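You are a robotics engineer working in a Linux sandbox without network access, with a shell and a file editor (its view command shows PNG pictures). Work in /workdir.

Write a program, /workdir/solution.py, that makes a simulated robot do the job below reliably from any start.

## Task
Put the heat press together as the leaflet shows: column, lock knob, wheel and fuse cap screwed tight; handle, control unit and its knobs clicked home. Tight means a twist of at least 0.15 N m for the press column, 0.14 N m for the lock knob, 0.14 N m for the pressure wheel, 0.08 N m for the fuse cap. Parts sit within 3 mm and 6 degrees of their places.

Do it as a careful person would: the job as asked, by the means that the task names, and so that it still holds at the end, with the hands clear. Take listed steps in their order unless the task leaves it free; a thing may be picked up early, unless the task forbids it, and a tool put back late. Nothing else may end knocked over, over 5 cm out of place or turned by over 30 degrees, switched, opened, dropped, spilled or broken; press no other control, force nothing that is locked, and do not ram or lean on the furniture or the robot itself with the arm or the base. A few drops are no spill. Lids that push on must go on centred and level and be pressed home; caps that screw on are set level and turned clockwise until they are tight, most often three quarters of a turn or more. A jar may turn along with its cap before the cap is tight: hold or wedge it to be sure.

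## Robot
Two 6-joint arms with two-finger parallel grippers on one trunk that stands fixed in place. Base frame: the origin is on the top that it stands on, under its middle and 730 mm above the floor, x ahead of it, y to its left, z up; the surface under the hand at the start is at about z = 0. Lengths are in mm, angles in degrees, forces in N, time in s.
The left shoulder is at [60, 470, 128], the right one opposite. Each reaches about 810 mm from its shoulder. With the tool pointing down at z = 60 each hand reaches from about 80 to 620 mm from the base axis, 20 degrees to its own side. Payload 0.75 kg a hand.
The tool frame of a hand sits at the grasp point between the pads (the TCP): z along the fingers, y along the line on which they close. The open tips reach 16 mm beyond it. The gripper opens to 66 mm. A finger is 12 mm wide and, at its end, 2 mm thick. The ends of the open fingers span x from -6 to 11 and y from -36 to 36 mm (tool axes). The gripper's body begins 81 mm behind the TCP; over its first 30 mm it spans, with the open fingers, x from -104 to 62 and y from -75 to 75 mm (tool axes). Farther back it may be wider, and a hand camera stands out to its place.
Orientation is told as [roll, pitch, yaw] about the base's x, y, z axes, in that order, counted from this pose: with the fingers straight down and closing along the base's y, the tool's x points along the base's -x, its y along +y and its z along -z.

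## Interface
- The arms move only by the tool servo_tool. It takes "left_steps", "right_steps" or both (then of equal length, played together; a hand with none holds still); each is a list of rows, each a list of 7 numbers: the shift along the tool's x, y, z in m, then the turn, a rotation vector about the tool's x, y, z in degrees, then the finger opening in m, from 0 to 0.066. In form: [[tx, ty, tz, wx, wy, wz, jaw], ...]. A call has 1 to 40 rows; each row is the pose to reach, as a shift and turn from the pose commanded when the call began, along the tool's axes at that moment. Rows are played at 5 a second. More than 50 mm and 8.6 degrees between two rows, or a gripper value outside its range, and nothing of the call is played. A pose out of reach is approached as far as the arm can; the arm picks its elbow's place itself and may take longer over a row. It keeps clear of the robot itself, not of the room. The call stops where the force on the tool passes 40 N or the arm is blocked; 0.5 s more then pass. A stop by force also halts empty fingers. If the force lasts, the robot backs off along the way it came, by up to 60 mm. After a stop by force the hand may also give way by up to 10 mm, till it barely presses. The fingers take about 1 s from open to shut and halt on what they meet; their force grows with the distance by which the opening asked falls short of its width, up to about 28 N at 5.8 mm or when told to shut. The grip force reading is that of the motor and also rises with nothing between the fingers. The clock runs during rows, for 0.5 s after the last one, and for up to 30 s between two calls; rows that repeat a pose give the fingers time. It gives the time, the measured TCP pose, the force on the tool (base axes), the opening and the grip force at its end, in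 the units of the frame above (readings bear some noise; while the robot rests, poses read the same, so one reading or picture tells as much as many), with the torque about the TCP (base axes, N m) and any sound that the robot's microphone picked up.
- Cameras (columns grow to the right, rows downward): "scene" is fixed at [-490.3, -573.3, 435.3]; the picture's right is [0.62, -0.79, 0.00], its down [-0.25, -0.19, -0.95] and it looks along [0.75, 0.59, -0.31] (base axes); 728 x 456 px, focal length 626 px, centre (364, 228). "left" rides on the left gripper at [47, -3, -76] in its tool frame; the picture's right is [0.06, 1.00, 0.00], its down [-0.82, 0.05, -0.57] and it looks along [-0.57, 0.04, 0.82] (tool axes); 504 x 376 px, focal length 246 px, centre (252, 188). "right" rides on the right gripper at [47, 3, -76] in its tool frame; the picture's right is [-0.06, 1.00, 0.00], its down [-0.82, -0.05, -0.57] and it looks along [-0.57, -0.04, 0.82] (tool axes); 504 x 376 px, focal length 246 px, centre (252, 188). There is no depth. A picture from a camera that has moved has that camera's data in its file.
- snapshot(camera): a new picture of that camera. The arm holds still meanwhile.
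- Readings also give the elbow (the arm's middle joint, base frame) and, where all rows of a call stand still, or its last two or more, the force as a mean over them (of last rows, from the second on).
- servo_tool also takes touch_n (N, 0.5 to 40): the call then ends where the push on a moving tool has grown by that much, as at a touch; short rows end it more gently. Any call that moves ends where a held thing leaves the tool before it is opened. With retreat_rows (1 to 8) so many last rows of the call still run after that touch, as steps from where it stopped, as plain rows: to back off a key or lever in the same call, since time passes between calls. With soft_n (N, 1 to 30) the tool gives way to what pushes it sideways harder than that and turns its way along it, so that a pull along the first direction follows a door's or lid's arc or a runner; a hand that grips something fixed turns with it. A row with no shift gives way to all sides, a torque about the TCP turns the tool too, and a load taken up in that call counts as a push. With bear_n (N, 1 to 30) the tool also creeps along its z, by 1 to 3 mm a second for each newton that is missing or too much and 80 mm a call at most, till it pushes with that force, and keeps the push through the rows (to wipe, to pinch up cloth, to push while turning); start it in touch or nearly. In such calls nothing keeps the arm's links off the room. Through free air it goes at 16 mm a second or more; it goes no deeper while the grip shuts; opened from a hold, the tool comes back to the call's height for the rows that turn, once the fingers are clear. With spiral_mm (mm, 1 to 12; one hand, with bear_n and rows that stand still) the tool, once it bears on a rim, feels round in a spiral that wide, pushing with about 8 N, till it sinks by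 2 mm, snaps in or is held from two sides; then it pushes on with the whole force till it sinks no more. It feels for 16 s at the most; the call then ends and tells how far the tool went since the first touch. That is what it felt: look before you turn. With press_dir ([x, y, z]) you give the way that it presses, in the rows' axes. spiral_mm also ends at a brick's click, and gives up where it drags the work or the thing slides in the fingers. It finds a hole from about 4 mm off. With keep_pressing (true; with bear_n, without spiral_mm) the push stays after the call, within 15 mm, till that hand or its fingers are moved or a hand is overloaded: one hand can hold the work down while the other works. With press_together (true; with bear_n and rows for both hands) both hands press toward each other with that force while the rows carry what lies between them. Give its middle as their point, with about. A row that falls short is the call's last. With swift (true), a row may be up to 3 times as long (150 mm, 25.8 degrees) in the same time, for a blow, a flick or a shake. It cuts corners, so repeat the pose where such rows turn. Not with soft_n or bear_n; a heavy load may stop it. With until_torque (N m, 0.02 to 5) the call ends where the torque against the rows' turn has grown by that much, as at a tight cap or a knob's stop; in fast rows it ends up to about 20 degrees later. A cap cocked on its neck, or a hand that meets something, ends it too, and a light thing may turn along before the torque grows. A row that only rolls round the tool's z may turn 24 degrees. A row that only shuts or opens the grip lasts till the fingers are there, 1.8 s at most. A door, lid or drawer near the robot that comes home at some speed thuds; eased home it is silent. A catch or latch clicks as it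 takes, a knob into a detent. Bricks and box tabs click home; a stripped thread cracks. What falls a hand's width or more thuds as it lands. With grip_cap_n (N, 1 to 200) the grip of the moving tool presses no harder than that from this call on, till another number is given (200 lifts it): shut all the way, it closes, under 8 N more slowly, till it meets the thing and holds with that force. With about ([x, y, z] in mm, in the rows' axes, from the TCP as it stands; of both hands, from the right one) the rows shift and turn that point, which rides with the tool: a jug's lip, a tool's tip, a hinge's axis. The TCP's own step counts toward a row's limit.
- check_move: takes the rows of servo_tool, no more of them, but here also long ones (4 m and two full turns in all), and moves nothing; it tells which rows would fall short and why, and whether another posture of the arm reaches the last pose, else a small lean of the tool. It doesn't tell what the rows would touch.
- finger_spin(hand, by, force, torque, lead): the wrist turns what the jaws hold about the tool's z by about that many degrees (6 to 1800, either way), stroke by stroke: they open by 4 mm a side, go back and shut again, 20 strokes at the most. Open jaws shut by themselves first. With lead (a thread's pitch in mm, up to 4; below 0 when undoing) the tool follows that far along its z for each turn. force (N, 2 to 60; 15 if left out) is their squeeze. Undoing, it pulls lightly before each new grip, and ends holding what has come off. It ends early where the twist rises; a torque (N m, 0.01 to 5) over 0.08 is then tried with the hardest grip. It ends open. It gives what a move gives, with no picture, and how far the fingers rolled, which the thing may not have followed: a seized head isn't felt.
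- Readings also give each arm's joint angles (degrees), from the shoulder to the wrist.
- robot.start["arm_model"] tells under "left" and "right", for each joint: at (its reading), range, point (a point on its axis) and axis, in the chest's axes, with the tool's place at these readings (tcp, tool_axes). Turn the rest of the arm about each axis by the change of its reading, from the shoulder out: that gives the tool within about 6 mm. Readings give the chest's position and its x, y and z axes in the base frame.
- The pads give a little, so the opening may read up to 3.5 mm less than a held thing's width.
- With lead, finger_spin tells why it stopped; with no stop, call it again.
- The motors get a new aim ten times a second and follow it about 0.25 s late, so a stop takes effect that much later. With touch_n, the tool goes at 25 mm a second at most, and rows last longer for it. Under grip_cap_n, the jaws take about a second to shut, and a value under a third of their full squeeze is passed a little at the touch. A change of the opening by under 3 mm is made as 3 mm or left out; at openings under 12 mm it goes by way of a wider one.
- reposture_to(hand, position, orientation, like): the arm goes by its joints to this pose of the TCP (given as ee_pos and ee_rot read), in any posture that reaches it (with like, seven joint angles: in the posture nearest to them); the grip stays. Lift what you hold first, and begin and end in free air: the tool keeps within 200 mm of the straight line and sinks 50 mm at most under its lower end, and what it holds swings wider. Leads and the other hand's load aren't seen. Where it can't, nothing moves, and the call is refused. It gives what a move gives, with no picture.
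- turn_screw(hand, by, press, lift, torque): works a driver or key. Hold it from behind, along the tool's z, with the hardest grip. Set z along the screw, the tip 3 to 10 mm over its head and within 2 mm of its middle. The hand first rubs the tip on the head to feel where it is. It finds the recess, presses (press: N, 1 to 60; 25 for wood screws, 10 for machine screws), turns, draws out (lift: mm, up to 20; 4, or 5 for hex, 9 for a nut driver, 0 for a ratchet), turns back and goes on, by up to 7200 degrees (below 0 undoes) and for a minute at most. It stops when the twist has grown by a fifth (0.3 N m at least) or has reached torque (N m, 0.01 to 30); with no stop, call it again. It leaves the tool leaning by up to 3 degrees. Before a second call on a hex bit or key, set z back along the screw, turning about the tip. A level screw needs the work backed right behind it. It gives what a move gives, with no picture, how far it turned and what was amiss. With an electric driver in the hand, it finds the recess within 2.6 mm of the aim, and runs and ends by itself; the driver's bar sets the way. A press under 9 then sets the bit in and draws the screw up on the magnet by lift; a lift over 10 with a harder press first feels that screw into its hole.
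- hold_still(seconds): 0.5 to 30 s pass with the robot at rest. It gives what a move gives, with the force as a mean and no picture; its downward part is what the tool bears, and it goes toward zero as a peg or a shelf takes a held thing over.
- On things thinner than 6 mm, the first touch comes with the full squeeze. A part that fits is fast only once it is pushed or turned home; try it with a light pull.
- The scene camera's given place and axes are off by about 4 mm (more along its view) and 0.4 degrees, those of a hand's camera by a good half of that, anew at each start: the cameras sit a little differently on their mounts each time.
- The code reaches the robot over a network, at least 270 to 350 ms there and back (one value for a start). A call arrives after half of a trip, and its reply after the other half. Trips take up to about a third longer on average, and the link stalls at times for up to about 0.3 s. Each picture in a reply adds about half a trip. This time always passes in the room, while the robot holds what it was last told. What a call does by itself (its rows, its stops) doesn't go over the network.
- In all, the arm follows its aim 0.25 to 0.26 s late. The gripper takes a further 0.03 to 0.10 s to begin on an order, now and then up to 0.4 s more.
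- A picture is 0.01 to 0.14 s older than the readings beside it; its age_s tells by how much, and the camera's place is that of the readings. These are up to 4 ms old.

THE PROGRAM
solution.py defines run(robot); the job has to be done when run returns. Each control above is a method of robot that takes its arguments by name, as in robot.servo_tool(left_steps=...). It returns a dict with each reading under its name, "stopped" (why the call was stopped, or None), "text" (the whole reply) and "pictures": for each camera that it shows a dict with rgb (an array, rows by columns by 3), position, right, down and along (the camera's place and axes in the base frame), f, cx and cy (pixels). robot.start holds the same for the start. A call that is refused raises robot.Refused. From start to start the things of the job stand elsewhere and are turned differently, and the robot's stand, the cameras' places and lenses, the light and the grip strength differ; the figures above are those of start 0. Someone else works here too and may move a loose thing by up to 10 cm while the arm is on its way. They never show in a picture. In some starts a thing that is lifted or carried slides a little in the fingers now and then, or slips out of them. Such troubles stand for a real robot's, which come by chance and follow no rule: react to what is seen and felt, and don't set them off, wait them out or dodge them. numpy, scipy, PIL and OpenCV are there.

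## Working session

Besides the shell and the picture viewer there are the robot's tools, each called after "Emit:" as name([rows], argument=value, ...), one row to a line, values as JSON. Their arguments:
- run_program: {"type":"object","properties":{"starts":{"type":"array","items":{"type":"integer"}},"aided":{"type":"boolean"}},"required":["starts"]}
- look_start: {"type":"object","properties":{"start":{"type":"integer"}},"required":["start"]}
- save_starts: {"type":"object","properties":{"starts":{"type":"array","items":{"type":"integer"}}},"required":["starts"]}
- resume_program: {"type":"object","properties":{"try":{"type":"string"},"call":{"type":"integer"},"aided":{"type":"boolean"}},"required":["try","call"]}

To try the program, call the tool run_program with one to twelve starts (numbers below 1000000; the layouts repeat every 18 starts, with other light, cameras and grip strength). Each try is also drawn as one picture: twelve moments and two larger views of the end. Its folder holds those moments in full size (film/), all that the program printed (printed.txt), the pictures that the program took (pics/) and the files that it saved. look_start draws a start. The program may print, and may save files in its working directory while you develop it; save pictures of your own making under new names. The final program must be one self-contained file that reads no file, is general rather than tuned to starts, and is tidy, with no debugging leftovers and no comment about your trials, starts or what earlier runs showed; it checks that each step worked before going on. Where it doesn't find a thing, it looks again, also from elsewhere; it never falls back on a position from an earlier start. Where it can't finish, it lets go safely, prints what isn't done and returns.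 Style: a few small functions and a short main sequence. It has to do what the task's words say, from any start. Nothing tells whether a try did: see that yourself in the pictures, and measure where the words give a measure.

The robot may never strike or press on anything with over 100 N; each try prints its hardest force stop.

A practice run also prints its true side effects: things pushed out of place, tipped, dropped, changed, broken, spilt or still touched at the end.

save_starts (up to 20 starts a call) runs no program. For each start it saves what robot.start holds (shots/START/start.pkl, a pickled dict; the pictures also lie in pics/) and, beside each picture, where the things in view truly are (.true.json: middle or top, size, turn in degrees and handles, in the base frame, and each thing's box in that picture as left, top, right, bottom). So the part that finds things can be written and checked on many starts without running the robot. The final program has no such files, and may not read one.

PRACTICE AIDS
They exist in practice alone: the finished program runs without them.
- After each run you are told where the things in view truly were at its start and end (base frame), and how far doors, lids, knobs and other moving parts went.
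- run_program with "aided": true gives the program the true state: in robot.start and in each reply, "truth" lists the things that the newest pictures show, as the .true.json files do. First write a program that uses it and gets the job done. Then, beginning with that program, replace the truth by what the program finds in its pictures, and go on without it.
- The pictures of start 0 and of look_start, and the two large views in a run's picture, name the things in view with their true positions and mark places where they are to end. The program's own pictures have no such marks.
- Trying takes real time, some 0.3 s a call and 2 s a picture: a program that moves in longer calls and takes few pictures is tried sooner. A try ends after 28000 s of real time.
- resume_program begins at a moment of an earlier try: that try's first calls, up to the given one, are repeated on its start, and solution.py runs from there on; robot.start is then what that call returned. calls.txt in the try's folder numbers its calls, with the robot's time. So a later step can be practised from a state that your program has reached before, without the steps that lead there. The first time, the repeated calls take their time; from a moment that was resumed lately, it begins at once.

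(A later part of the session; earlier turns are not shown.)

```bash
cd /workdir; cat src/j_main.py; cat src/i_find.py
```

```text
# ---------------------------------------------------------------- the job

ATTEMPTS = 6


def bring(scene, part):
    """Takes a part to its seat, changing hands or grip on the way if need be."""
    for _ in range(4):
        find(scene, part)
        plan, final = plan_move(scene, part)
        hand = plan.hand
        P("#####", part.name, hand.side, "cost %.0f lean %.0f" % (plan.cost, angle_between(plan.grasp[:3, 2], -UP)), final or plan.goal[:3, 3])  #D
        pick(scene, part, plan)
        hand.clicks, scene.tried[part] = 0, []
        (insert if final else set_down)(scene, hand, plan.goal)
        if final and part.pressed:      # the fuse only as far as the fingers can follow it
            height, force = (10, 19) if part is FUSE else (-4, 32)
            hand.push(apply(hand.grasp, part.hold * UP), apply(scene.seat(part), (part.hold + height) * UP), force)
        let_go(scene, hand, part)
        if final:
            scene.fitted.append(part)
            scene.fast |= {part} if part.pressed and hand.clicked else set()
            return
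    raise Trouble(f"no grip brings the {part.name} to its place")


def check_seated(scene, part, height):
    """Looks whether a part is in its place, or no more than so high above it."""
    scene.disturb()
    scene.loosen(part, spread((.1, .1, 1.5, .1, .1, .1)))
    there, miss = inspect(scene, part, *part.bearers), scene.miss(part)
    P("   seated?", there, miss, tstr(_robot[0], part.name), tmiss(part))  #D
    if not there or norm(miss[:2]) > 3.5 or miss[2] > height + 3 or norm(miss[3:]) > 6:
        if part not in scene.fast:
            scene.fitted.remove(part)
        raise Trouble(f"the {part.name} does not sit in its place")
    middle, along = apply(scene.poses[part], part.top / 2), scene.poses[part][:3, 0]
    middle[2] -= miss[2] if part in scene.fast else min(miss[2], 0)
    scene.put(part, pose(middle - part.top / 2) @ turn(z=heading(along)), (.6, .6, .5, .4, .4, .5))


def install(scene, part):
    """Puts a part in its place and makes it fast there."""
    if part not in scene.fitted:
        bring(scene, part)
    if part is FUSE:        # in its holder it can be felt, but not seen
        return press_home(scene, part)
    if (part.pressed or part.twist) and part not in scene.fast:
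        check_seated(scene, part, part.rest)
        (press_home if part.pressed else screw_tight)(scene, part)
    check_seated(scene, part, 0)


def back_off(scene):
    """Puts down what is held, and takes the hands up and away."""
    for hand in scene.hands:
        if hand.load and not hand.grips(hand.load, hand.grasp):     # it will be looked for below the hand
            scene.put(hand.load, shift(*(hand.tool @ hand.grasp - hand.source)[:2, 3]) @ hand.source, ASKEW)
            hand.load = None
        if not hand.load and norm((hand.tool - PARKED[hand.side])[:3, 3]) < 50:
            continue
        if not hand.load:
            hand.set_jaw(hand.width + 10)
        if within_range(hand.posture(shift(z=40) @ hand.tool)):
            hand.line(shift(z=40) @ hand.tool)
        if part := hand.load:
            put_back(scene, hand)
            let_go(scene, hand, part)
        park(scene, hand)


def persist(scene, step, *arguments):
    """Tries a step till it works, or till it has failed too often."""
    for hand in scene.hands:
        hand.shunned = []
    for attempt in range(ATTEMPTS):
        try:
            if attempt:
                back_off(scene)
            return step(scene, *arguments)
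        except Trouble as trouble:
            P("!!!!! TROUBLE", _robot[0].n, trouble)  #D
            if attempt == ATTEMPTS - 1:
                raise


def run(robot):
    scene, to_do = Scene(robot), list(LEAFLET_ORDER)
    try:
        persist(scene, find_all)
        for part in LEAFLET_ORDER:
            persist(scene, install, part)
            to_do.remove(part)
            if part in (LOCK, CAP):
                persist(scene, square_head)
    except Trouble as trouble:
        print(f"Gave up: {trouble}. Not fitted: {', '.join(part.name for part in to_do) or 'nothing'}.")
    with suppress(Trouble):
        persist(scene, back_off)


# ---------------------------------------------------------------- finding the parts

CHART_SIZE = (320, 596)
CHART_TO_TABLE = np.array([[2., 0, -40], [0, 2, -572], [0, 0, 1]])
CHART_CELLS = np.dstack([*np.indices(CHART_SIZE[::-1])[::-1], np.ones(CHART_SIZE[::-1])])
TELLING_COLOURS = ["teal", "black", "red", "blue", "orange", "gold", "wood"]
SEARCH_ORDER = [*TRAYS, ARM, PAD, HEAD, WHEEL, COLUMN, ROD, FUSE, TUBE, UNIT, PLATEN, TIME_KNOB, HEAT_KNOB,
                SPRING, LOCK, GRIP, CAP]       # what is found is no longer mistaken for a later one
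# The deviations of a part that rests level, of one that may rest on an edge, and of one seen propped up.
LEVEL, ASKEW, PROPPED = (3, 3, .4, .2, .2, 4), (3, 3, 3, 7, 7, 4), (2, 2, 2, 2, 2, 2)
FLOORS = [part.shape[0] for part in (BASE, *TRAYS)]


def colour_share(tints, colour):
    """From 0 to 1, how much rather each tint is this colour than another."""
    light, red, blue = cv2.split(tints)
    if colour == "mirror":      # it has no colour, but a slender thing stands out from the ground
        grey = (200 * light - 240).clip(0, 255).astype(np.uint8)
        return np.tanh(cv2.absdiff(grey, cv2.medianBlur(grey, 31)) / np.float32(10)) ** 2
    if colour not in TELLING_COLOURS:
        return 0 * light
    likeness = [np.exp(-30 * np.sqrt((light - a) ** 2 + (red - b) ** 2 + (blue - c) ** 2))
                for a, b, c in tint([COLOURS[name] for name in (*TELLING_COLOURS, "pale")])]
    return likeness[TELLING_COLOURS.index(colour)] / sum(likeness)


def unexplained(scene, view, level):
    """The pixels that show neither the fingers nor a known thing, unless that is a floor or below the level."""
    covered, to_camera = view.hidden.copy(), inverse(view.camera)
    for shape, frame in scene.placed():
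        for solid in shape:
            corners = apply(to_camera @ frame, np.linspace(solid.edges[:, :3], solid.edges[:, 3:6], 9).reshape(-1, 3))
            if len(corners := corners[corners[:, 2] > 20]):
                outline = cv2.convexHull(view.pixels(corners).round().astype(np.int32))
                cv2.polylines(covered, [outline], True, 1, 5)
                if solid not in FLOORS and apply(frame, solid.corners)[:, 2].max() > level:
                    cv2.fillConvexPoly(covered, outline, 1)
    return 1 - covered


def chart(scene, views, height, colour, level):
    """What the views agree on in the level plane at a height: a colour, and the run of edges."""
    total, weights = 0, .3
    for view in views:
        lens = np.vstack([np.c_[view.focal * np.eye(2), view.centre], UP])
        plane = lens @ (inverse(view.camera) @ shift(z=height))[:3, [0, 1, 3]] @ CHART_TO_TABLE
        image, usable = (cv2.warpPerspective(each, np.linalg.inv(plane), CHART_SIZE)
                         for each in (view.image, unexplained(scene, view, level)))
        depth, tints = (CHART_CELLS @ plane[2]).astype(np.float32), tint(image)
        weight = cv2.erode(usable, np.ones((3, 3))) * (depth > 0) / (1 + np.square(depth / 450) ** 2)
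        dx, dy = (cv2.Sobel(tints, -1, *order) / 4 for order in ((1, 0), (0, 1)))
        xx, xy, yy = channel_sum(dx * dx), channel_sum(dx * dy), channel_sum(dy * dy)
        runs = [xx - yy, 2 * xy] / (xx + yy + 6e-4)
        total, weights = total + weight * [colour_share(tints, colour), *runs], weights + weight
    return total / weights


def stencils(outline):
    """The patterns that a thing with this outline leaves in the three layers of a chart."""
    half = int(norm(outline, axis=1).max() / 2) + 5
    inside = np.zeros((8 * half + 4,) * 2, np.float32)
    cv2.fillConvexPoly(inside, cv2.convexHull((2 * outline + 4 * half + 1.5).round().astype(np.int32)), 1)
    inside = cv2.resize(inside, None, fx=.25, fy=.25, interpolation=cv2.INTER_AREA)
    around = cv2.dilate(inside, cv2.getStructuringElement(cv2.MORPH_ELLIPSE, (7, 7))) - inside
    dy, dx = np.gradient(cv2.GaussianBlur(inside, (0, 0), .8))
    runs = np.array([dx * dx - dy * dy, 2 * dx * dy]) / (dx * dx + dy * dy).sum()
    return inside / inside.sum() - around / around.sum(), *runs


def likely_places(scene, views, shape, attitude, level=0):
    """Where and how turned a shape that rests at a level matches the chart best, with the scores."""
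    main = max(shape, key=lambda solid: np.ptp(solid.corners, axis=0).prod())
    _, y, z = apply(attitude, main.corners).T
    colour = "metal" if shape is PLATEN.shape else main.colour
    layers = chart(scene, views, level + z[y > y.max() - .01].max() + 2, colour, level)
    corners = apply(attitude, np.vstack([solid.corners for solid in shape if solid.colour == main.colour]))
    radius = norm(corners[:, :2], axis=1).max()
    yaws = np.arange(0, 180, np.clip(220 // radius, 2, 15)) if radius > 1.1 * corners[:, 1].max() else [0]
    scores = np.array([sum(cv2.filter2D(layer, -1, stencil) for layer, stencil in
                           zip(layers, stencils(apply(turn(z=yaw), corners)[:, :2]))) for yaw in yaws])
    ground = Relief(scene).under(CHART_CELLS.reshape(-1, 3) @ CHART_TO_TABLE.T).reshape(CHART_SIZE[::-1])
    best = scores.max(0) * (ground < level + 26)
    peaks = (best == cv2.dilate(best, np.ones((15, 15)))) & (best > max(.25, .6 * best.max()))
    for row, column in sorted(zip(*np.nonzero(peaks)), key=lambda cell: -best[cell])[:6]:
        x, y, _ = CHART_TO_TABLE @ (column, row, 1)
        yield best[row, column], shift(x, y) @ turn(z=yaws[scores[:, row, column].argmax()])


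def guesses(scene, part, views):
    """Poses at which the views suggest a part, each with its score and its deviations."""
    relief, shape = Relief(scene), part.stand if part in scene.in_stand else part.shape
    loose = part in LEAFLET_ORDER and part not in scene.in_stand
    for attitude in attitudes(part)[:3 if loose else 1]:
        lying = attitude[2, 2] < .5
        for score, place in likely_places(scene, views, shape, attitude):
            under, *around = (relief.under(apply(place, k * apply(attitude, part.corners))) for k in (.6, 1.1, 1.3, 1.5))
            floor = np.median([*under[under < 15], 5]) * (part in LEAFLET_ORDER)
            askew = part.turns > 4 and loose and np.ptp(around) > 3 and not (lying and shape[0].colour == "mirror")
            sigmas = ASKEW if askew else LEVEL
            ends = part.turns == 1 or (lying and not part.reversible)
            for yaw in range(0, 360, 90 if part is BASE else 180 if ends else 360):
                yield score * (.7 if lying else 1), shift(z=floor) @ place @ turn(z=yaw) @ attitude, sigmas
    for stand in (frame for fixture, frame in scene.fixtures if fixture is part.stand):
        yield .45, stand, (.3, .3, .5, 1, 1, 1)
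        yield .35, shift(z=part.stand[0].upper[0, 2]) @ stand, (6, 6, .5, 1, 1, 1)


def best_views(views, part, frame):
    """The views that show some of a part, the most telling first."""
    def worth(view):
        corners = apply(inverse(view.camera) @ frame, part.corners)
        return view.shows(view.pixels(corners)).mean() ** 2 / corners[:, 2].mean()

    return [view for view in sorted(views, key=worth, reverse=True) if worth(view) > 2e-4]


def propped_guesses(scene, part, views, options):
    """The best guesses over again, fitted at any height and tilt, for a part that rests on other things."""
    for (score, frame, _), height in product(sorted(options, key=lambda option: -option[0])[:6], (7, 20)):
        scene.put(part, shift(z=height) @ frame, (5, 5, 5, 9, 9, 5))
        for view in best_views(views, part, frame)[:2]:
            if (result := scene.sight(view, part, learn=False)).good:
                yield score, result.pose, PROPPED


def fallen_guesses(scene, part, views):
    """Fitted poses for a part that has fallen, and may lie on top of the press or lean on it."""
    relief, fits = Relief(scene, but=part), []
    tips = [turn(z=yaw) @ turn(x=roll, y=pitch) for yaw in (0, 180)[:3 - part.turns]
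            for roll, pitch in product((0, -25, 25, -50, 50), (0, -25, 25))]
    for level in (10, 25, 45, 70):
        for (score, place), tip in product(islice(likely_places(scene, views, part.shape, np.eye(4), level), 2), tips):
            scene.put(part, shift(z=level) @ place @ pose(part.top / 2) @ tip @ pose(-part.top / 2), (7, 7, 7, 12, 12, 7))
            for view in best_views(views, part, scene.poses[part])[:2]:
                result = scene.sight(view, part, learn=False)
                if result.good and abs(relief.clearance(apply(result.pose, part.cloud))) < 10:
                    fits.append((result.quality * result.count, score, result.pose))
    return [(score, frame, PROPPED) for _, score, frame in sorted(fits, key=itemgetter(0))[-12:]]


def locate(scene, part, views, least=.45):
    """Finds a part in the views, wherever and however it rests. Tells whether it is there."""
    def rated(score, frame, sigmas):
        scene.put(part, frame, sigmas)
        fits = [scene.sight(view, part, learn=False) for view in best_views(views, part, frame)[:3]]
        count = sum(each.count for each in fits) + 20
        quality = sum(each.quality * each.count for each in fits) / count - (sigmas is PROPPED) * 2.7 / np.sqrt(count)
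        judged(part, score, frame, quality)  #D
        trust = 1.6 ** (part.matches(frame, before) - part.matches(frame, scene.tried[part]))
        return quality * score * trust * (quality > least), quality, frame, sigmas

    before = [scene.poses.pop(part)] if part in scene.poses else []
    if not views:
        return False
    options = [(.35, frame, ASKEW if frame[2, 3] > 30 else (2, 2, .5, .5, .5, 2)) for frame in before]
    options += guesses(scene, part, views)
    best = max(starmap(rated, options), key=itemgetter(0), default=(0, 0))
    if best[1] < .7 and part in LEAFLET_ORDER:
        best = max([best, *starmap(rated, propped_guesses(scene, part, views, options))], key=itemgetter(0))
    scene.poses.pop(part, None)
    if best[1] < .7 and part in scene.fallen and part.long:
        best = max([best, *starmap(rated, fallen_guesses(scene, part, views))], key=itemgetter(0))
    scene.poses.pop(part, None)
    judged(part)  #D
    if best[0]:
        if best[3] is PROPPED: P("   PROPPED", pstr(best[2]))  #D
        scene.put(part, *best[2:])
        for view in best_views(views, part, best[2])[:3]:
            scene.sight(view, part)
    return best[0] > 0


def locate_anew(scene, parts, views):
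    for part in parts:
        scene.poses.pop(part, None)
    for part in parts:
        locate(scene, part, views)


def look_from(scene, hand, tool):
    hand.jaw = 66
    travel(scene, hand, tool)
    return hand.look()


def survey(scene, swivel=0):
    """Views of the whole work area from high above, and higher still where the press is in the way."""
    relief, points, views = Relief(scene), hand_points(66), []
    for hand, waist, (shoulder, elbow, wrist) in product(scene.hands, (15, 45, 75), ((-11, 95, 116), (22, 62, 112))):
        q = np.array([waist, shoulder, elbow, 0, wrist, swivel])
        q = min(q, raised(hand, q, 60), key=lambda q: relief.cost(arm_points(hand, q, points) - 15 * UP) > 5)
        with suppress(Trouble):
            views.append(look_from(scene, hand, hand.frames(q)[-1]))
    return views


def close_views(scene, part, axis=None):
    """Views of a part from nearby, roughly along an axis if one is given, each taken when it is asked for."""
    for hand, tool in viewpoints(scene, apply(scene.poses[part], part.top / 2), 125 + .6 * norm(part.size)):
        if axis is None or abs(axis @ tool[:3, :3] @ SIGHT_LINE) > .5:
            yield look_from(scene, hand, tool)


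def inspect(scene, part, *others):
    """Sights a part from two sides, and the others along with it. Tells whether it is there."""
    sightings = 0
    for view in islice(close_views(scene, part), 4):
        for other in others[::-1]:
            scene.sight(view, other)
        sightings += scene.sight(view, part).good
        if sightings == 2:
            break
    return sightings > 0


def calibration_views(scene, hand, target):
    """Views of a target with the wrist in very different postures."""
    views = []
    for lean, roll, spin in ((15, 0, 0), (10, 15, -70), (15, -10, -140), (30, -20, 0), (5, -15, 70), (15, 15, 140)):
        for more in range(0, 50, 5):
            tool = facing(hand, target, 270, lean + more, spin, roll)
            if comfortable(hand.posture(tool)) and tool[2, 3] > 160 and tool[0, 3] < 410:
                views.append(look_from(scene, hand, tool))
                break
    return views


def calibrate(scene, views):
    """Learns the arms' errors and the base's pose from views of it, in two passes."""
    prior = scene.covariance.copy()
    for view in views[::4]:
        scene.sight_fingers(view)
    if not locate(scene, BASE, views):
        return False
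    for share in (.3, 1):
        scene.covariance = prior * share
        scene.put(BASE, scene.poses[BASE], (3, 3, .3, .1, .1, 1))
        for view in views[::4]:
            scene.sight_fingers(view)
        found = [view.hand for view in best_views(views, BASE, scene.poses[BASE]) if scene.sight(view, BASE).good]
    return all(found.count(hand) > 2 for hand in scene.hands)


def find_all(scene):
    """Surveys the table, tunes the arms on the base and finds the trays and the loose parts."""
    for swivel in (0, 60, -60):
        views = survey(scene, swivel)
        scene.poses.pop(BASE, None)
        for _, frame, _ in islice(guesses(scene, BASE, views), 1):
            views += [view for hand in scene.hands[::-1] for view in calibration_views(scene, hand, frame[:3, 3])]
        if calibrate(scene, views):
            break
    else:
        raise Trouble("the base is not to be seen")
    scene.fixtures.append((LEAFLET, shift(y=scene.poses[BASE][1, 3])))
    surveyed(views)  #D
    locate_anew(scene, SEARCH_ORDER, views[:12])
    scene.fixtures += [(TRAY_GUARD, scene.poses[tray]) for tray in TRAYS if tray in scene.poses]


def support(scene, view, part, frame):
    """How well a view bears out a pose: by a dark bore in the part's underside, and by the grip's outline."""
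    result = fit(view, part.shape, frame, spread(ASKEW if part is GRIP else LEVEL, frame), scene.placed(but=part))
    frame = inverse(view.camera) @ result.pose
    rings = view.pixels(np.array([apply(frame, bore(diameter).upper) for diameter in (3, 6, 9, 12, 14, 16.5)]))
    light = channel_sum(sample(view.image, rings))
    darkness = .55 - np.percentile(light[:-1], 6) / (np.median(light[-1]) + 1)
    visible = angle_between(frame[:3, 2], frame[:3, 3]) < 65 and view.shows(rings[0]).all()
    return darkness * visible + result.quality * (part is GRIP)


def tell_ends(scene, part, known, views):
    """Makes sure which way round a knob or the grip rests, since its two ends look much alike."""
    if part is not GRIP and known[:3, 2] @ scene.poses[part][:3, 2] < -.5:
        scene.put(part, scene.poses[part] @ part.upended, LEVEL)
    frame, evidence = scene.poses[part], 0
    for view in chain(views, islice(close_views(scene, part, frame[:3, 2]), 3)):
        evidence += support(scene, view, part, frame) - support(scene, view, part, frame @ part.upended)
        P("   bore evidence %.2f" % evidence)  #D
        if abs(evidence) > .25:
            break
    if evidence < -.15:
        P("   UPENDED", evidence)  #D
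        scene.put(part, frame @ part.upended, LEVEL)
        for view in views:
            scene.sight(view, part)


def leads(scene, part):
    """Poses at which to look for a part: the one last known, then those that new surveys suggest."""
    alike = [each for each in SEARCH_ORDER if each not in scene.fitted and each.shape[0].colour == part.shape[0].colour]
    if part in scene.poses and part.matches(scene.poses[part], scene.tried[part]) < 2:
        yield scene.poses[part]
    for swivel in (0, 70, -70):
        locate_anew(scene, alike, views := survey(scene, swivel))
        for _ in range(3):
            if part in scene.poses or locate(scene, part, views, least=.25):
                yield scene.poses[part]


def find(scene, part):
    """Makes sure from nearby where a part is."""
    for lead in leads(scene, part):
        if locate(scene, part, views := list(islice(close_views(scene, part), 2))):
            if part in KNOBS or part is GRIP:
                tell_ends(scene, part, lead, views)
            scene.tried[part].append(scene.poses[part])
            return
        scene.tried[part] += [lead] * 2
    raise Trouble(f"the {part.name} is not to be seen")
```

```bash
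cd /workdir; cat src/a_geom.py src/b_shape.py src/c_parts.py
```

```text
"""Puts the heat press together in the order of its leaflet.

Lengths are in mm and angles in degrees; a pose is a 4 x 4 matrix. Every part is found in the
hand cameras' pictures by fitting its outline, and the same fits correct the arms' readings.
"""
from contextlib import suppress
from dataclasses import dataclass, field
from functools import cache, partial
from itertools import chain, groupby, islice, product, starmap
from operator import itemgetter

import cv2
import numpy as np
from scipy.spatial.transform import Rotation

# ---------------------------------------------------------------- poses

RAD = np.pi / 180
UP = np.array([0., 0., 1.])
norm = np.linalg.norm


def rotation(vector):
    return cv2.Rodrigues(np.asarray(vector, float) * RAD)[0]


def rotation_vector(matrix):
    return Rotation.from_matrix(matrix[:3, :3]).as_rotvec(degrees=True)


def pose(place=(0, 0, 0), axes=np.eye(3)):
    result = np.eye(4)
    result[:3, :3], result[:3, 3] = axes, place
    return result


def shift(x=0., y=0., z=0.):
    return pose((x, y, z))


def turn(x=0., y=0., z=0.):
    return pose(axes=rotation((x, y, z)))


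def inverse(frame):
    return pose(-frame[:3, :3].T @ frame[:3, 3], frame[:3, :3].T)


def apply(frame, points):
    return np.asarray(points) @ frame[:3, :3].T + frame[:3, 3]


def from_twist(twist):
    return pose(twist[:3], rotation(twist[3:]))


def to_twist(frame):
    return np.r_[frame[:3, 3], rotation_vector(frame)]


def unit(vectors):
    return vectors / (norm(vectors, axis=-1, keepdims=True) + 1e-12)


def heading(vector):
    return np.arctan2(vector[1], vector[0]) / RAD


def angle_between(a, b):
    return np.arccos(np.clip(unit(a) @ unit(b), -1, 1)) / RAD


def spread(sigmas, frame=np.eye(4)):
    """Covariance of a twist of the frame, from deviations along and about the outer axes."""
    axes = np.kron(np.eye(2), frame[:3, :3])
    return axes.T @ np.diag(np.square(sigmas, dtype=float)) @ axes


# ---------------------------------------------------------------- kinematics

UPPER_ARM, UPPER_ARM_BEND, FOREARM, WRIST_TO_TCP = 305.85, 11.23, 300., 199.8
# The joints are kept off their stops, the straight elbow and the straight wrist.
JOINT_RANGE = np.array([[-170, -100, 20, -120, 8, -173], [170, 68, 176, 120, 125, 173]])
SIGN = {"left": -1, "right": 1}
SHOULDER = {side: np.array([60., -470. * sign, 128.]) for side, sign in SIGN.items()}
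TOOL_DOWN = turn(y=180)


def joint_frames(side, q):
    """The frames behind the six joints, and the tool's."""
    sign = SIGN[side]
    waist = pose(SHOULDER[side]) @ turn(z=sign * q[0])
    upper = waist @ turn(y=q[1] + UPPER_ARM_BEND)
    fore = upper @ shift(z=UPPER_ARM) @ turn(y=q[2] - UPPER_ARM_BEND)
    roll = fore @ shift(z=FOREARM) @ turn(z=sign * q[3])
    pitch = roll @ turn(y=q[4])
    spin = pitch @ turn(z=sign * q[5])
    return np.array([waist, upper, fore, roll, pitch, spin, spin @ shift(z=WRIST_TO_TCP)])


def joint_angles(side, tool):
    """The elbow-up posture for a tool pose; the elbow comes out straight if it is too far."""
    wrist = tool[:3, 3] - WRIST_TO_TCP * tool[:3, 2] - SHOULDER[side]
    span = norm(wrist)
    lean = np.arctan2(np.hypot(*wrist[:2]), wrist[2]) / RAD
    lift, drop = (np.arccos(np.clip((a * a + span * span - b * b) / (2 * a * span), -1, 1)) / RAD
                  for a, b in ((UPPER_ARM, FOREARM), (FOREARM, UPPER_ARM)))
    m = (rotation(UP * heading(wrist)) @ rotation((0, lean + drop, 0))).T @ tool[:3, :3]
    sign = SIGN[side]
    return np.array([sign * heading(wrist), lean - lift - UPPER_ARM_BEND,
                     lift + drop + UPPER_ARM_BEND, sign * heading(m[:, 2]),
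                     np.arccos(min(m[2, 2], 1)) / RAD, sign * heading((-m[2, 0], m[2, 1]))])


def within_range(q, margin=0):
    return bool(np.all(q > JOINT_RANGE[0] + margin) and np.all(q < JOINT_RANGE[1] - margin))


def comfortable(q):
    return within_range(q, np.array([7, 5, 15, 7, 7, 7]))


def read_pose(reply, side):
    axes = Rotation.from_euler("xyz", reply[side + "_ee_rot"], degrees=True).as_matrix()
    return pose(reply[side + "_ee_pos"], axes) @ TOOL_DOWN


# ---------------------------------------------------------------- shapes

COLOURS = {"pale": (190, 190, 190), "teal": (50, 135, 142), "black": (50, 50, 53),
           "hole": (20, 35, 38), "red": (190, 68, 60), "blue": (55, 92, 180),
           "orange": (225, 135, 55), "gold": (160, 130, 45), "wood": (185, 148, 100),
           "yellow": (225, 185, 70), "metal": (170, 170, 175), "white": (215, 212, 205),
           "mirror": (np.nan,) * 3}
CIRCLE = 1.005 * np.array([(np.cos(a), np.sin(a)) for a in np.arange(24) * np.pi / 12]) / 2
SQUARE = np.array([(1, 1), (-1, 1), (-1, -1), (1, -1)]) / 2


@dataclass(eq=False)
class Solid:
    """A convex solid between a lower and an upper outline."""
    colour: str
    lower: np.ndarray
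    upper: np.ndarray

    def __post_init__(self):
        lower, upper, count = self.lower, self.upper, len(self.lower)
        next_lower, next_upper = np.roll(lower, -1, 0), np.roll(upper, -1, 0)
        sides = unit(np.cross(next_lower - lower, upper - lower))
        self.normals = np.vstack([sides, UP, -UP])
        self.offsets = np.r_[(sides * lower).sum(1), upper[0, 2], -lower[0, 2]]
        self.corners = np.vstack([lower, upper])
        self.centre = self.corners.mean(0)
        self.radius = norm(self.corners - self.centre, axis=1).max()
        up, sharp = np.tile(UP, (count, 1)), np.ones(count)
        # An edge is its two ends, the normals of its two faces and whether it is a crease.
        self.edges = np.c_[upper, next_upper, sides, up, sharp]
        if upper[0, 2] - lower[0, 2] > .5:
            self.edges = np.vstack([
                self.edges, np.c_[lower, next_lower, sides, -up, sharp],
                np.c_[lower, upper, sides, np.roll(sides, 1, 0), sharp * (count == 4)]])


def prism(colour, outline, z0, z1, at=(0, 0), top=None):
    rings = (outline, z0), (outline if top is None else top, z1)
    return Solid(colour, *(np.c_[np.add(ring, at), np.full(len(ring), z)] for ring, z in rings))


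def box(colour, length, width, z0, z1, at=(0, 0)):
    return prism(colour, SQUARE * (length, width), z0, z1, at)


def drum(colour, diameter, z0, z1, at=(0, 0), top=None):
    return prism(colour, CIRCLE * diameter, z0, z1, at, CIRCLE * (top or diameter))


def rim(colour, length, width, wall, z0, z1, at=(0, 0)):
    x, y = at
    return [solid for k in (-.5, .5) for solid in (
        box(colour, wall, width, z0, z1, (x + k * (length - wall), y)),
        box(colour, length, wall, z0, z1, (x, y + k * (width - wall))))]


def finger(side, opening):
    def outline(x0, x1, y0, y1):
        return (np.array([(x1, y1), (x0, y1), (x0, y0), (x1, y0)]) * (1, side))[::side]
    return prism("black", outline(-14.4, 17.4, 3.87, 19.2), -25, 14.25, (0, side * opening / 2),
                 top=outline(-.3, 9.7, -.06, 1.46))


# ---------------------------------------------------------------- the kit

@dataclass(eq=False)
class Part:
    """A part stands on z = 0 of its own frame and is gripped across its y."""
    name: str
    shape: list
    carrier: "Part" = None      # the part that gives it its place
    seat: np.ndarray = None     # that place, in the carrier's frame
    entry: float = 0.           # how far above the seat it meets the carrier
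    rest: float = 0.            # how far above the seat it is first let go
    width: float = 0.           # between the fingers
    hold: float = 0.            # height of the grip
    weight: float = 0.          # N
    squeeze: float = 200.       # N that the grip may have
    turns: int = 24             # in how many ways round its z it looks the same
    reversible: bool = False    # whether it is the same end for end
    pitch: float = 0.           # of its thread
    twist: float = 0.           # N m that make it tight
    pressed: bool = False
    stand: tuple = ()           # the wooden block that it comes in

    def __post_init__(self):
        self.corners = np.vstack([solid.corners for solid in self.shape])
        self.size = np.ptp(self.corners, axis=0)
        self.long = self.size[0] > 60
        self.top = UP * self.corners[:, 2].max()
        edges = np.vstack([solid.edges for solid in self.shape])
        points = np.linspace(edges[:, :3], edges[:, 3:6], 30).reshape(-1, 3)
        self.cloud = points[np.unique(points // 6, axis=0, return_index=True)[1]]
        self.bearers = [self.carrier, *self.carrier.bearers] if self.carrier else []
        self.spins = [turn(z=360 * k / self.turns) for k in range(self.turns)]
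        self.upended = pose(self.top) @ turn(y=180)
        self.spins += [self.upended @ spin for spin in self.spins if self.reversible]

    def span(self, grasp):
        """How wide it is between the fingers, at this pose in the tool's frame."""
        return self.size[2] if abs(grasp[1, 2]) > .5 else self.width

    def opening(self, grasp):
        return min(self.span(grasp) + 10, 66)

    def matches(self, frame, others):
        """How many of the other poses put it in about the same place as this one."""
        return sum(norm(apply(frame - other, self.top / 2)) < 6 + self.size.max() / 4 for other in others)


def bore(diameter, z=0.):
    return drum("hole", diameter, z - .05, z)


def dial(colour, x):
    return [drum(colour, 30.9, 46.6, 46.65, (x, 0)), drum("white", 25.1, 46.6, 46.7, (x, 0)),
            drum("metal", 5.9, 46.6, 56.5, (x, 0))]


ARM_OUTLINE = np.array([(75, 14.2), (66, 20), (-66, 20), (-75, 14.2)])
ARROW = np.array([(46.7, 0), (32.4, 8.2), (32.4, -8.2)])
BOSS, POST, SOCKET = (-40, 65), (-40, -45), (78.6, -10)
ARM_HOLE = np.array([55., 0, 0])        # for the column
COLUMN_SHOULDER = 27.       # how far above its seat the press arm meets the column's full width

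BASE = Part("base", [
    box("teal", 239.1, 209.2, 6.5, 12.4), drum("teal", 41.8, 12.4, 44.4, BOSS),
    drum("hole", 14.7, 44.4, 44.45, BOSS), box("teal", 69.2, 39.3, 12.4, 42.5, POST),
    box("metal", 49, 22.4, 42.5, 48.2, POST), *rim("black", 63.2, 117.5, 3, 12.4, 20, SOCKET)],
    turns=1)
COLUMN = Part("press column", [
    drum("mirror", 14, 0, 12), drum("mirror", 23.7, 12, 115), drum("mirror", 23.7, 115, 116.5, top=21),
    drum("black", 21, 116.5, 116.55), drum("mirror", 7.8, 116.5, 131.2)],
    BASE, shift(*BOSS, 33.4), entry=11, rest=8, width=24, hold=100, weight=1.6, pitch=2, twist=.15,
    stand=(box("wood", 40.3, 40.3, -2, 11.8),))
TUBE = Part("spacer tube", [drum("black", 34.9, .5, 78.5)],
            COLUMN, shift(z=11.6), entry=119, width=35, hold=62, weight=.9, reversible=True)
PLATEN = Part("lower platen", [
    box("mirror", 119.2, 55.5, .5, 15.85), box("metal", 119.2, 55.5, 15.85, 15.9),
    *rim("metal", 119.2, 55.5, 2.6, 15.9, 18.5),
    *(box("black", .05, 50.3, 15.9, 18.45, (x, 0)) for x in (-56.97, 56.97))],
    BASE, shift(*POST, 40.3), entry=8.5, width=56, hold=12, weight=1.3, turns=2)
PAD = Part("silicone pad", [box("red", 112.9, 48.9, .7, 10.8)],
           BASE, shift(*POST, 56), entry=3.5, width=49, hold=12, weight=.5, squeeze=8, turns=2)
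HEAD = Part("heater head", [
    box("black", 114, 53.9, .7, 4), box("black", 111.7, 50.2, 4, 29), box("mirror", 12, 12, 29, 82),
    drum("mirror", 7, 82, 96.7), prism("yellow", ARROW, 29, 29.05), prism("yellow", -ARROW, 29, 29.05)],
    BASE, shift(*POST, 68), entry=8, width=12, hold=66, weight=1.6, turns=2)
SPRING = Part("coil spring", [drum("gold", 23.9, .7, 23)],
              HEAD, shift(z=30), entry=67, width=24, hold=14, reversible=True)
ARM = Part("press arm", [
    prism("teal", np.vstack([ARM_OUTLINE, -ARM_OUTLINE]), .5, 26), drum("hole", 10.1, 26, 26.05),
    drum("hole", 24.3, 26, 26.05, (55, 0)), box("hole", 12.4, 12.4, 26, 26.05, (-55, 0))],
    BASE, shift(-40, 10, 124) @ turn(z=90), entry=41, width=40, hold=14, weight=1.4, turns=1)
WHEEL = Part("pressure wheel", [drum("orange", 18, 0, 7), drum("orange", 45.2, 7, 20.8), bore(7.5)],
             ARM, shift(-55, 0, 26), entry=15, rest=5, width=46, hold=15, pitch=1.25, twist=.14)
LOCK = Part("lock knob", [
    drum("black", 18, 0, 7.5), drum("black", 31.5, 7.5, 19.8), drum("black", 28.2, 19.8, 21.9)],
    ARM, shift(55, 0, 26.5), entry=15, rest=7.5, width=32, hold=15, pitch=1.25, twist=.14)
ROD = Part("handle rod", [drum("mirror", 9.8, 0, 84.5)],
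           ARM, shift(z=8), entry=18, rest=1, width=10, hold=66, pressed=True, reversible=True,
           stand=(box("wood", 30.2, 30.2, 0, 20.4),))
GRIP = Part("handle grip", [
    drum("black", 23.9, 0, 20), drum("black", 23.9, 20, 39, top=26.7), drum("black", 26.7, 39, 43.5, top=26.1),
    drum("black", 26.1, 43.5, 45.7, top=20.5), bore(9.5)],
    ROD, shift(z=65), entry=20, rest=1, width=24, hold=17, pressed=True)
UNIT = Part("control unit", [
    box("white", 110.4, 56.3, .5, 46.6), *dial("red", -36), *dial("blue", 2),
    drum("gold", 13.4, 46.6, 52, (38.1, 0)), drum("hole", 7.8, 52, 52.05, (38.1, 0))],
    BASE, shift(*SOCKET, 13) @ turn(z=90), entry=7.5, rest=1, width=56, hold=32, weight=1.4,
    turns=1, pressed=True)
FUSE = Part("fuse", [drum("mirror", 6, 0, 32)],
            UNIT, shift(38.1, 0, 22), entry=30, rest=24.5, width=6, hold=28, pressed=True,
            reversible=True, stand=(box("wood", 24.2, 24.2, 0, 12.4),))
TIME_KNOB = Part("time knob", [drum("blue", 21.5, .6, 15.4), bore(6.4, .6)],
                 UNIT, shift(2, 0, 47), entry=10, rest=1, width=22, hold=11, pressed=True)
HEAT_KNOB = Part("heat knob", [drum("red", 21.5, .6, 15.4), bore(6.4, .6)],
                 UNIT, shift(-36, 0, 47), entry=10, rest=1, width=22, hold=11, pressed=True)
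CAP = Part("fuse cap", [drum("black", 20.4, .6, 13.4)],
           UNIT, shift(38.1, 0, 47), entry=6.5, rest=2, width=21, hold=10.5, pitch=1.25, twist=.08)
LEAFLET_ORDER = [COLUMN, TUBE, PLATEN, PAD, HEAD, SPRING, ARM, WHEEL, LOCK, ROD, GRIP, UNIT, FUSE,
                 TIME_KNOB, HEAT_KNOB, CAP]
KNOBS = [WHEEL, LOCK, TIME_KNOB, HEAT_KNOB, CAP]
TRAYS = [Part("tray", [box("pale", 320, 260, 0, 5), *rim("white", 320, 260, 3, 5, 13)], turns=2)
         for _ in range(2)]
PARTS = [BASE, *LEAFLET_ORDER, *TRAYS]

# What the hands keep away from: the wall, the robot's own mast and feet, the leaflet and the trays' rims.
ROOM = [box("pale", 1200, 100, 0, 900, (300, -675)), drum("black", 110, 0, 700)] + [
    drum("black", diameter, 0, height, at[:2])
    for at in SHOULDER.values() for diameter, height in ((220, 30), (130, 150))]
LEAFLET = [box("pale", 24, 500, 0, 34 * (k + 1), (531 + 24 * k, 0)) for k in range(8)]
TRAY_GUARD = rim("white", 320, 260, 3, 13, 18)
```

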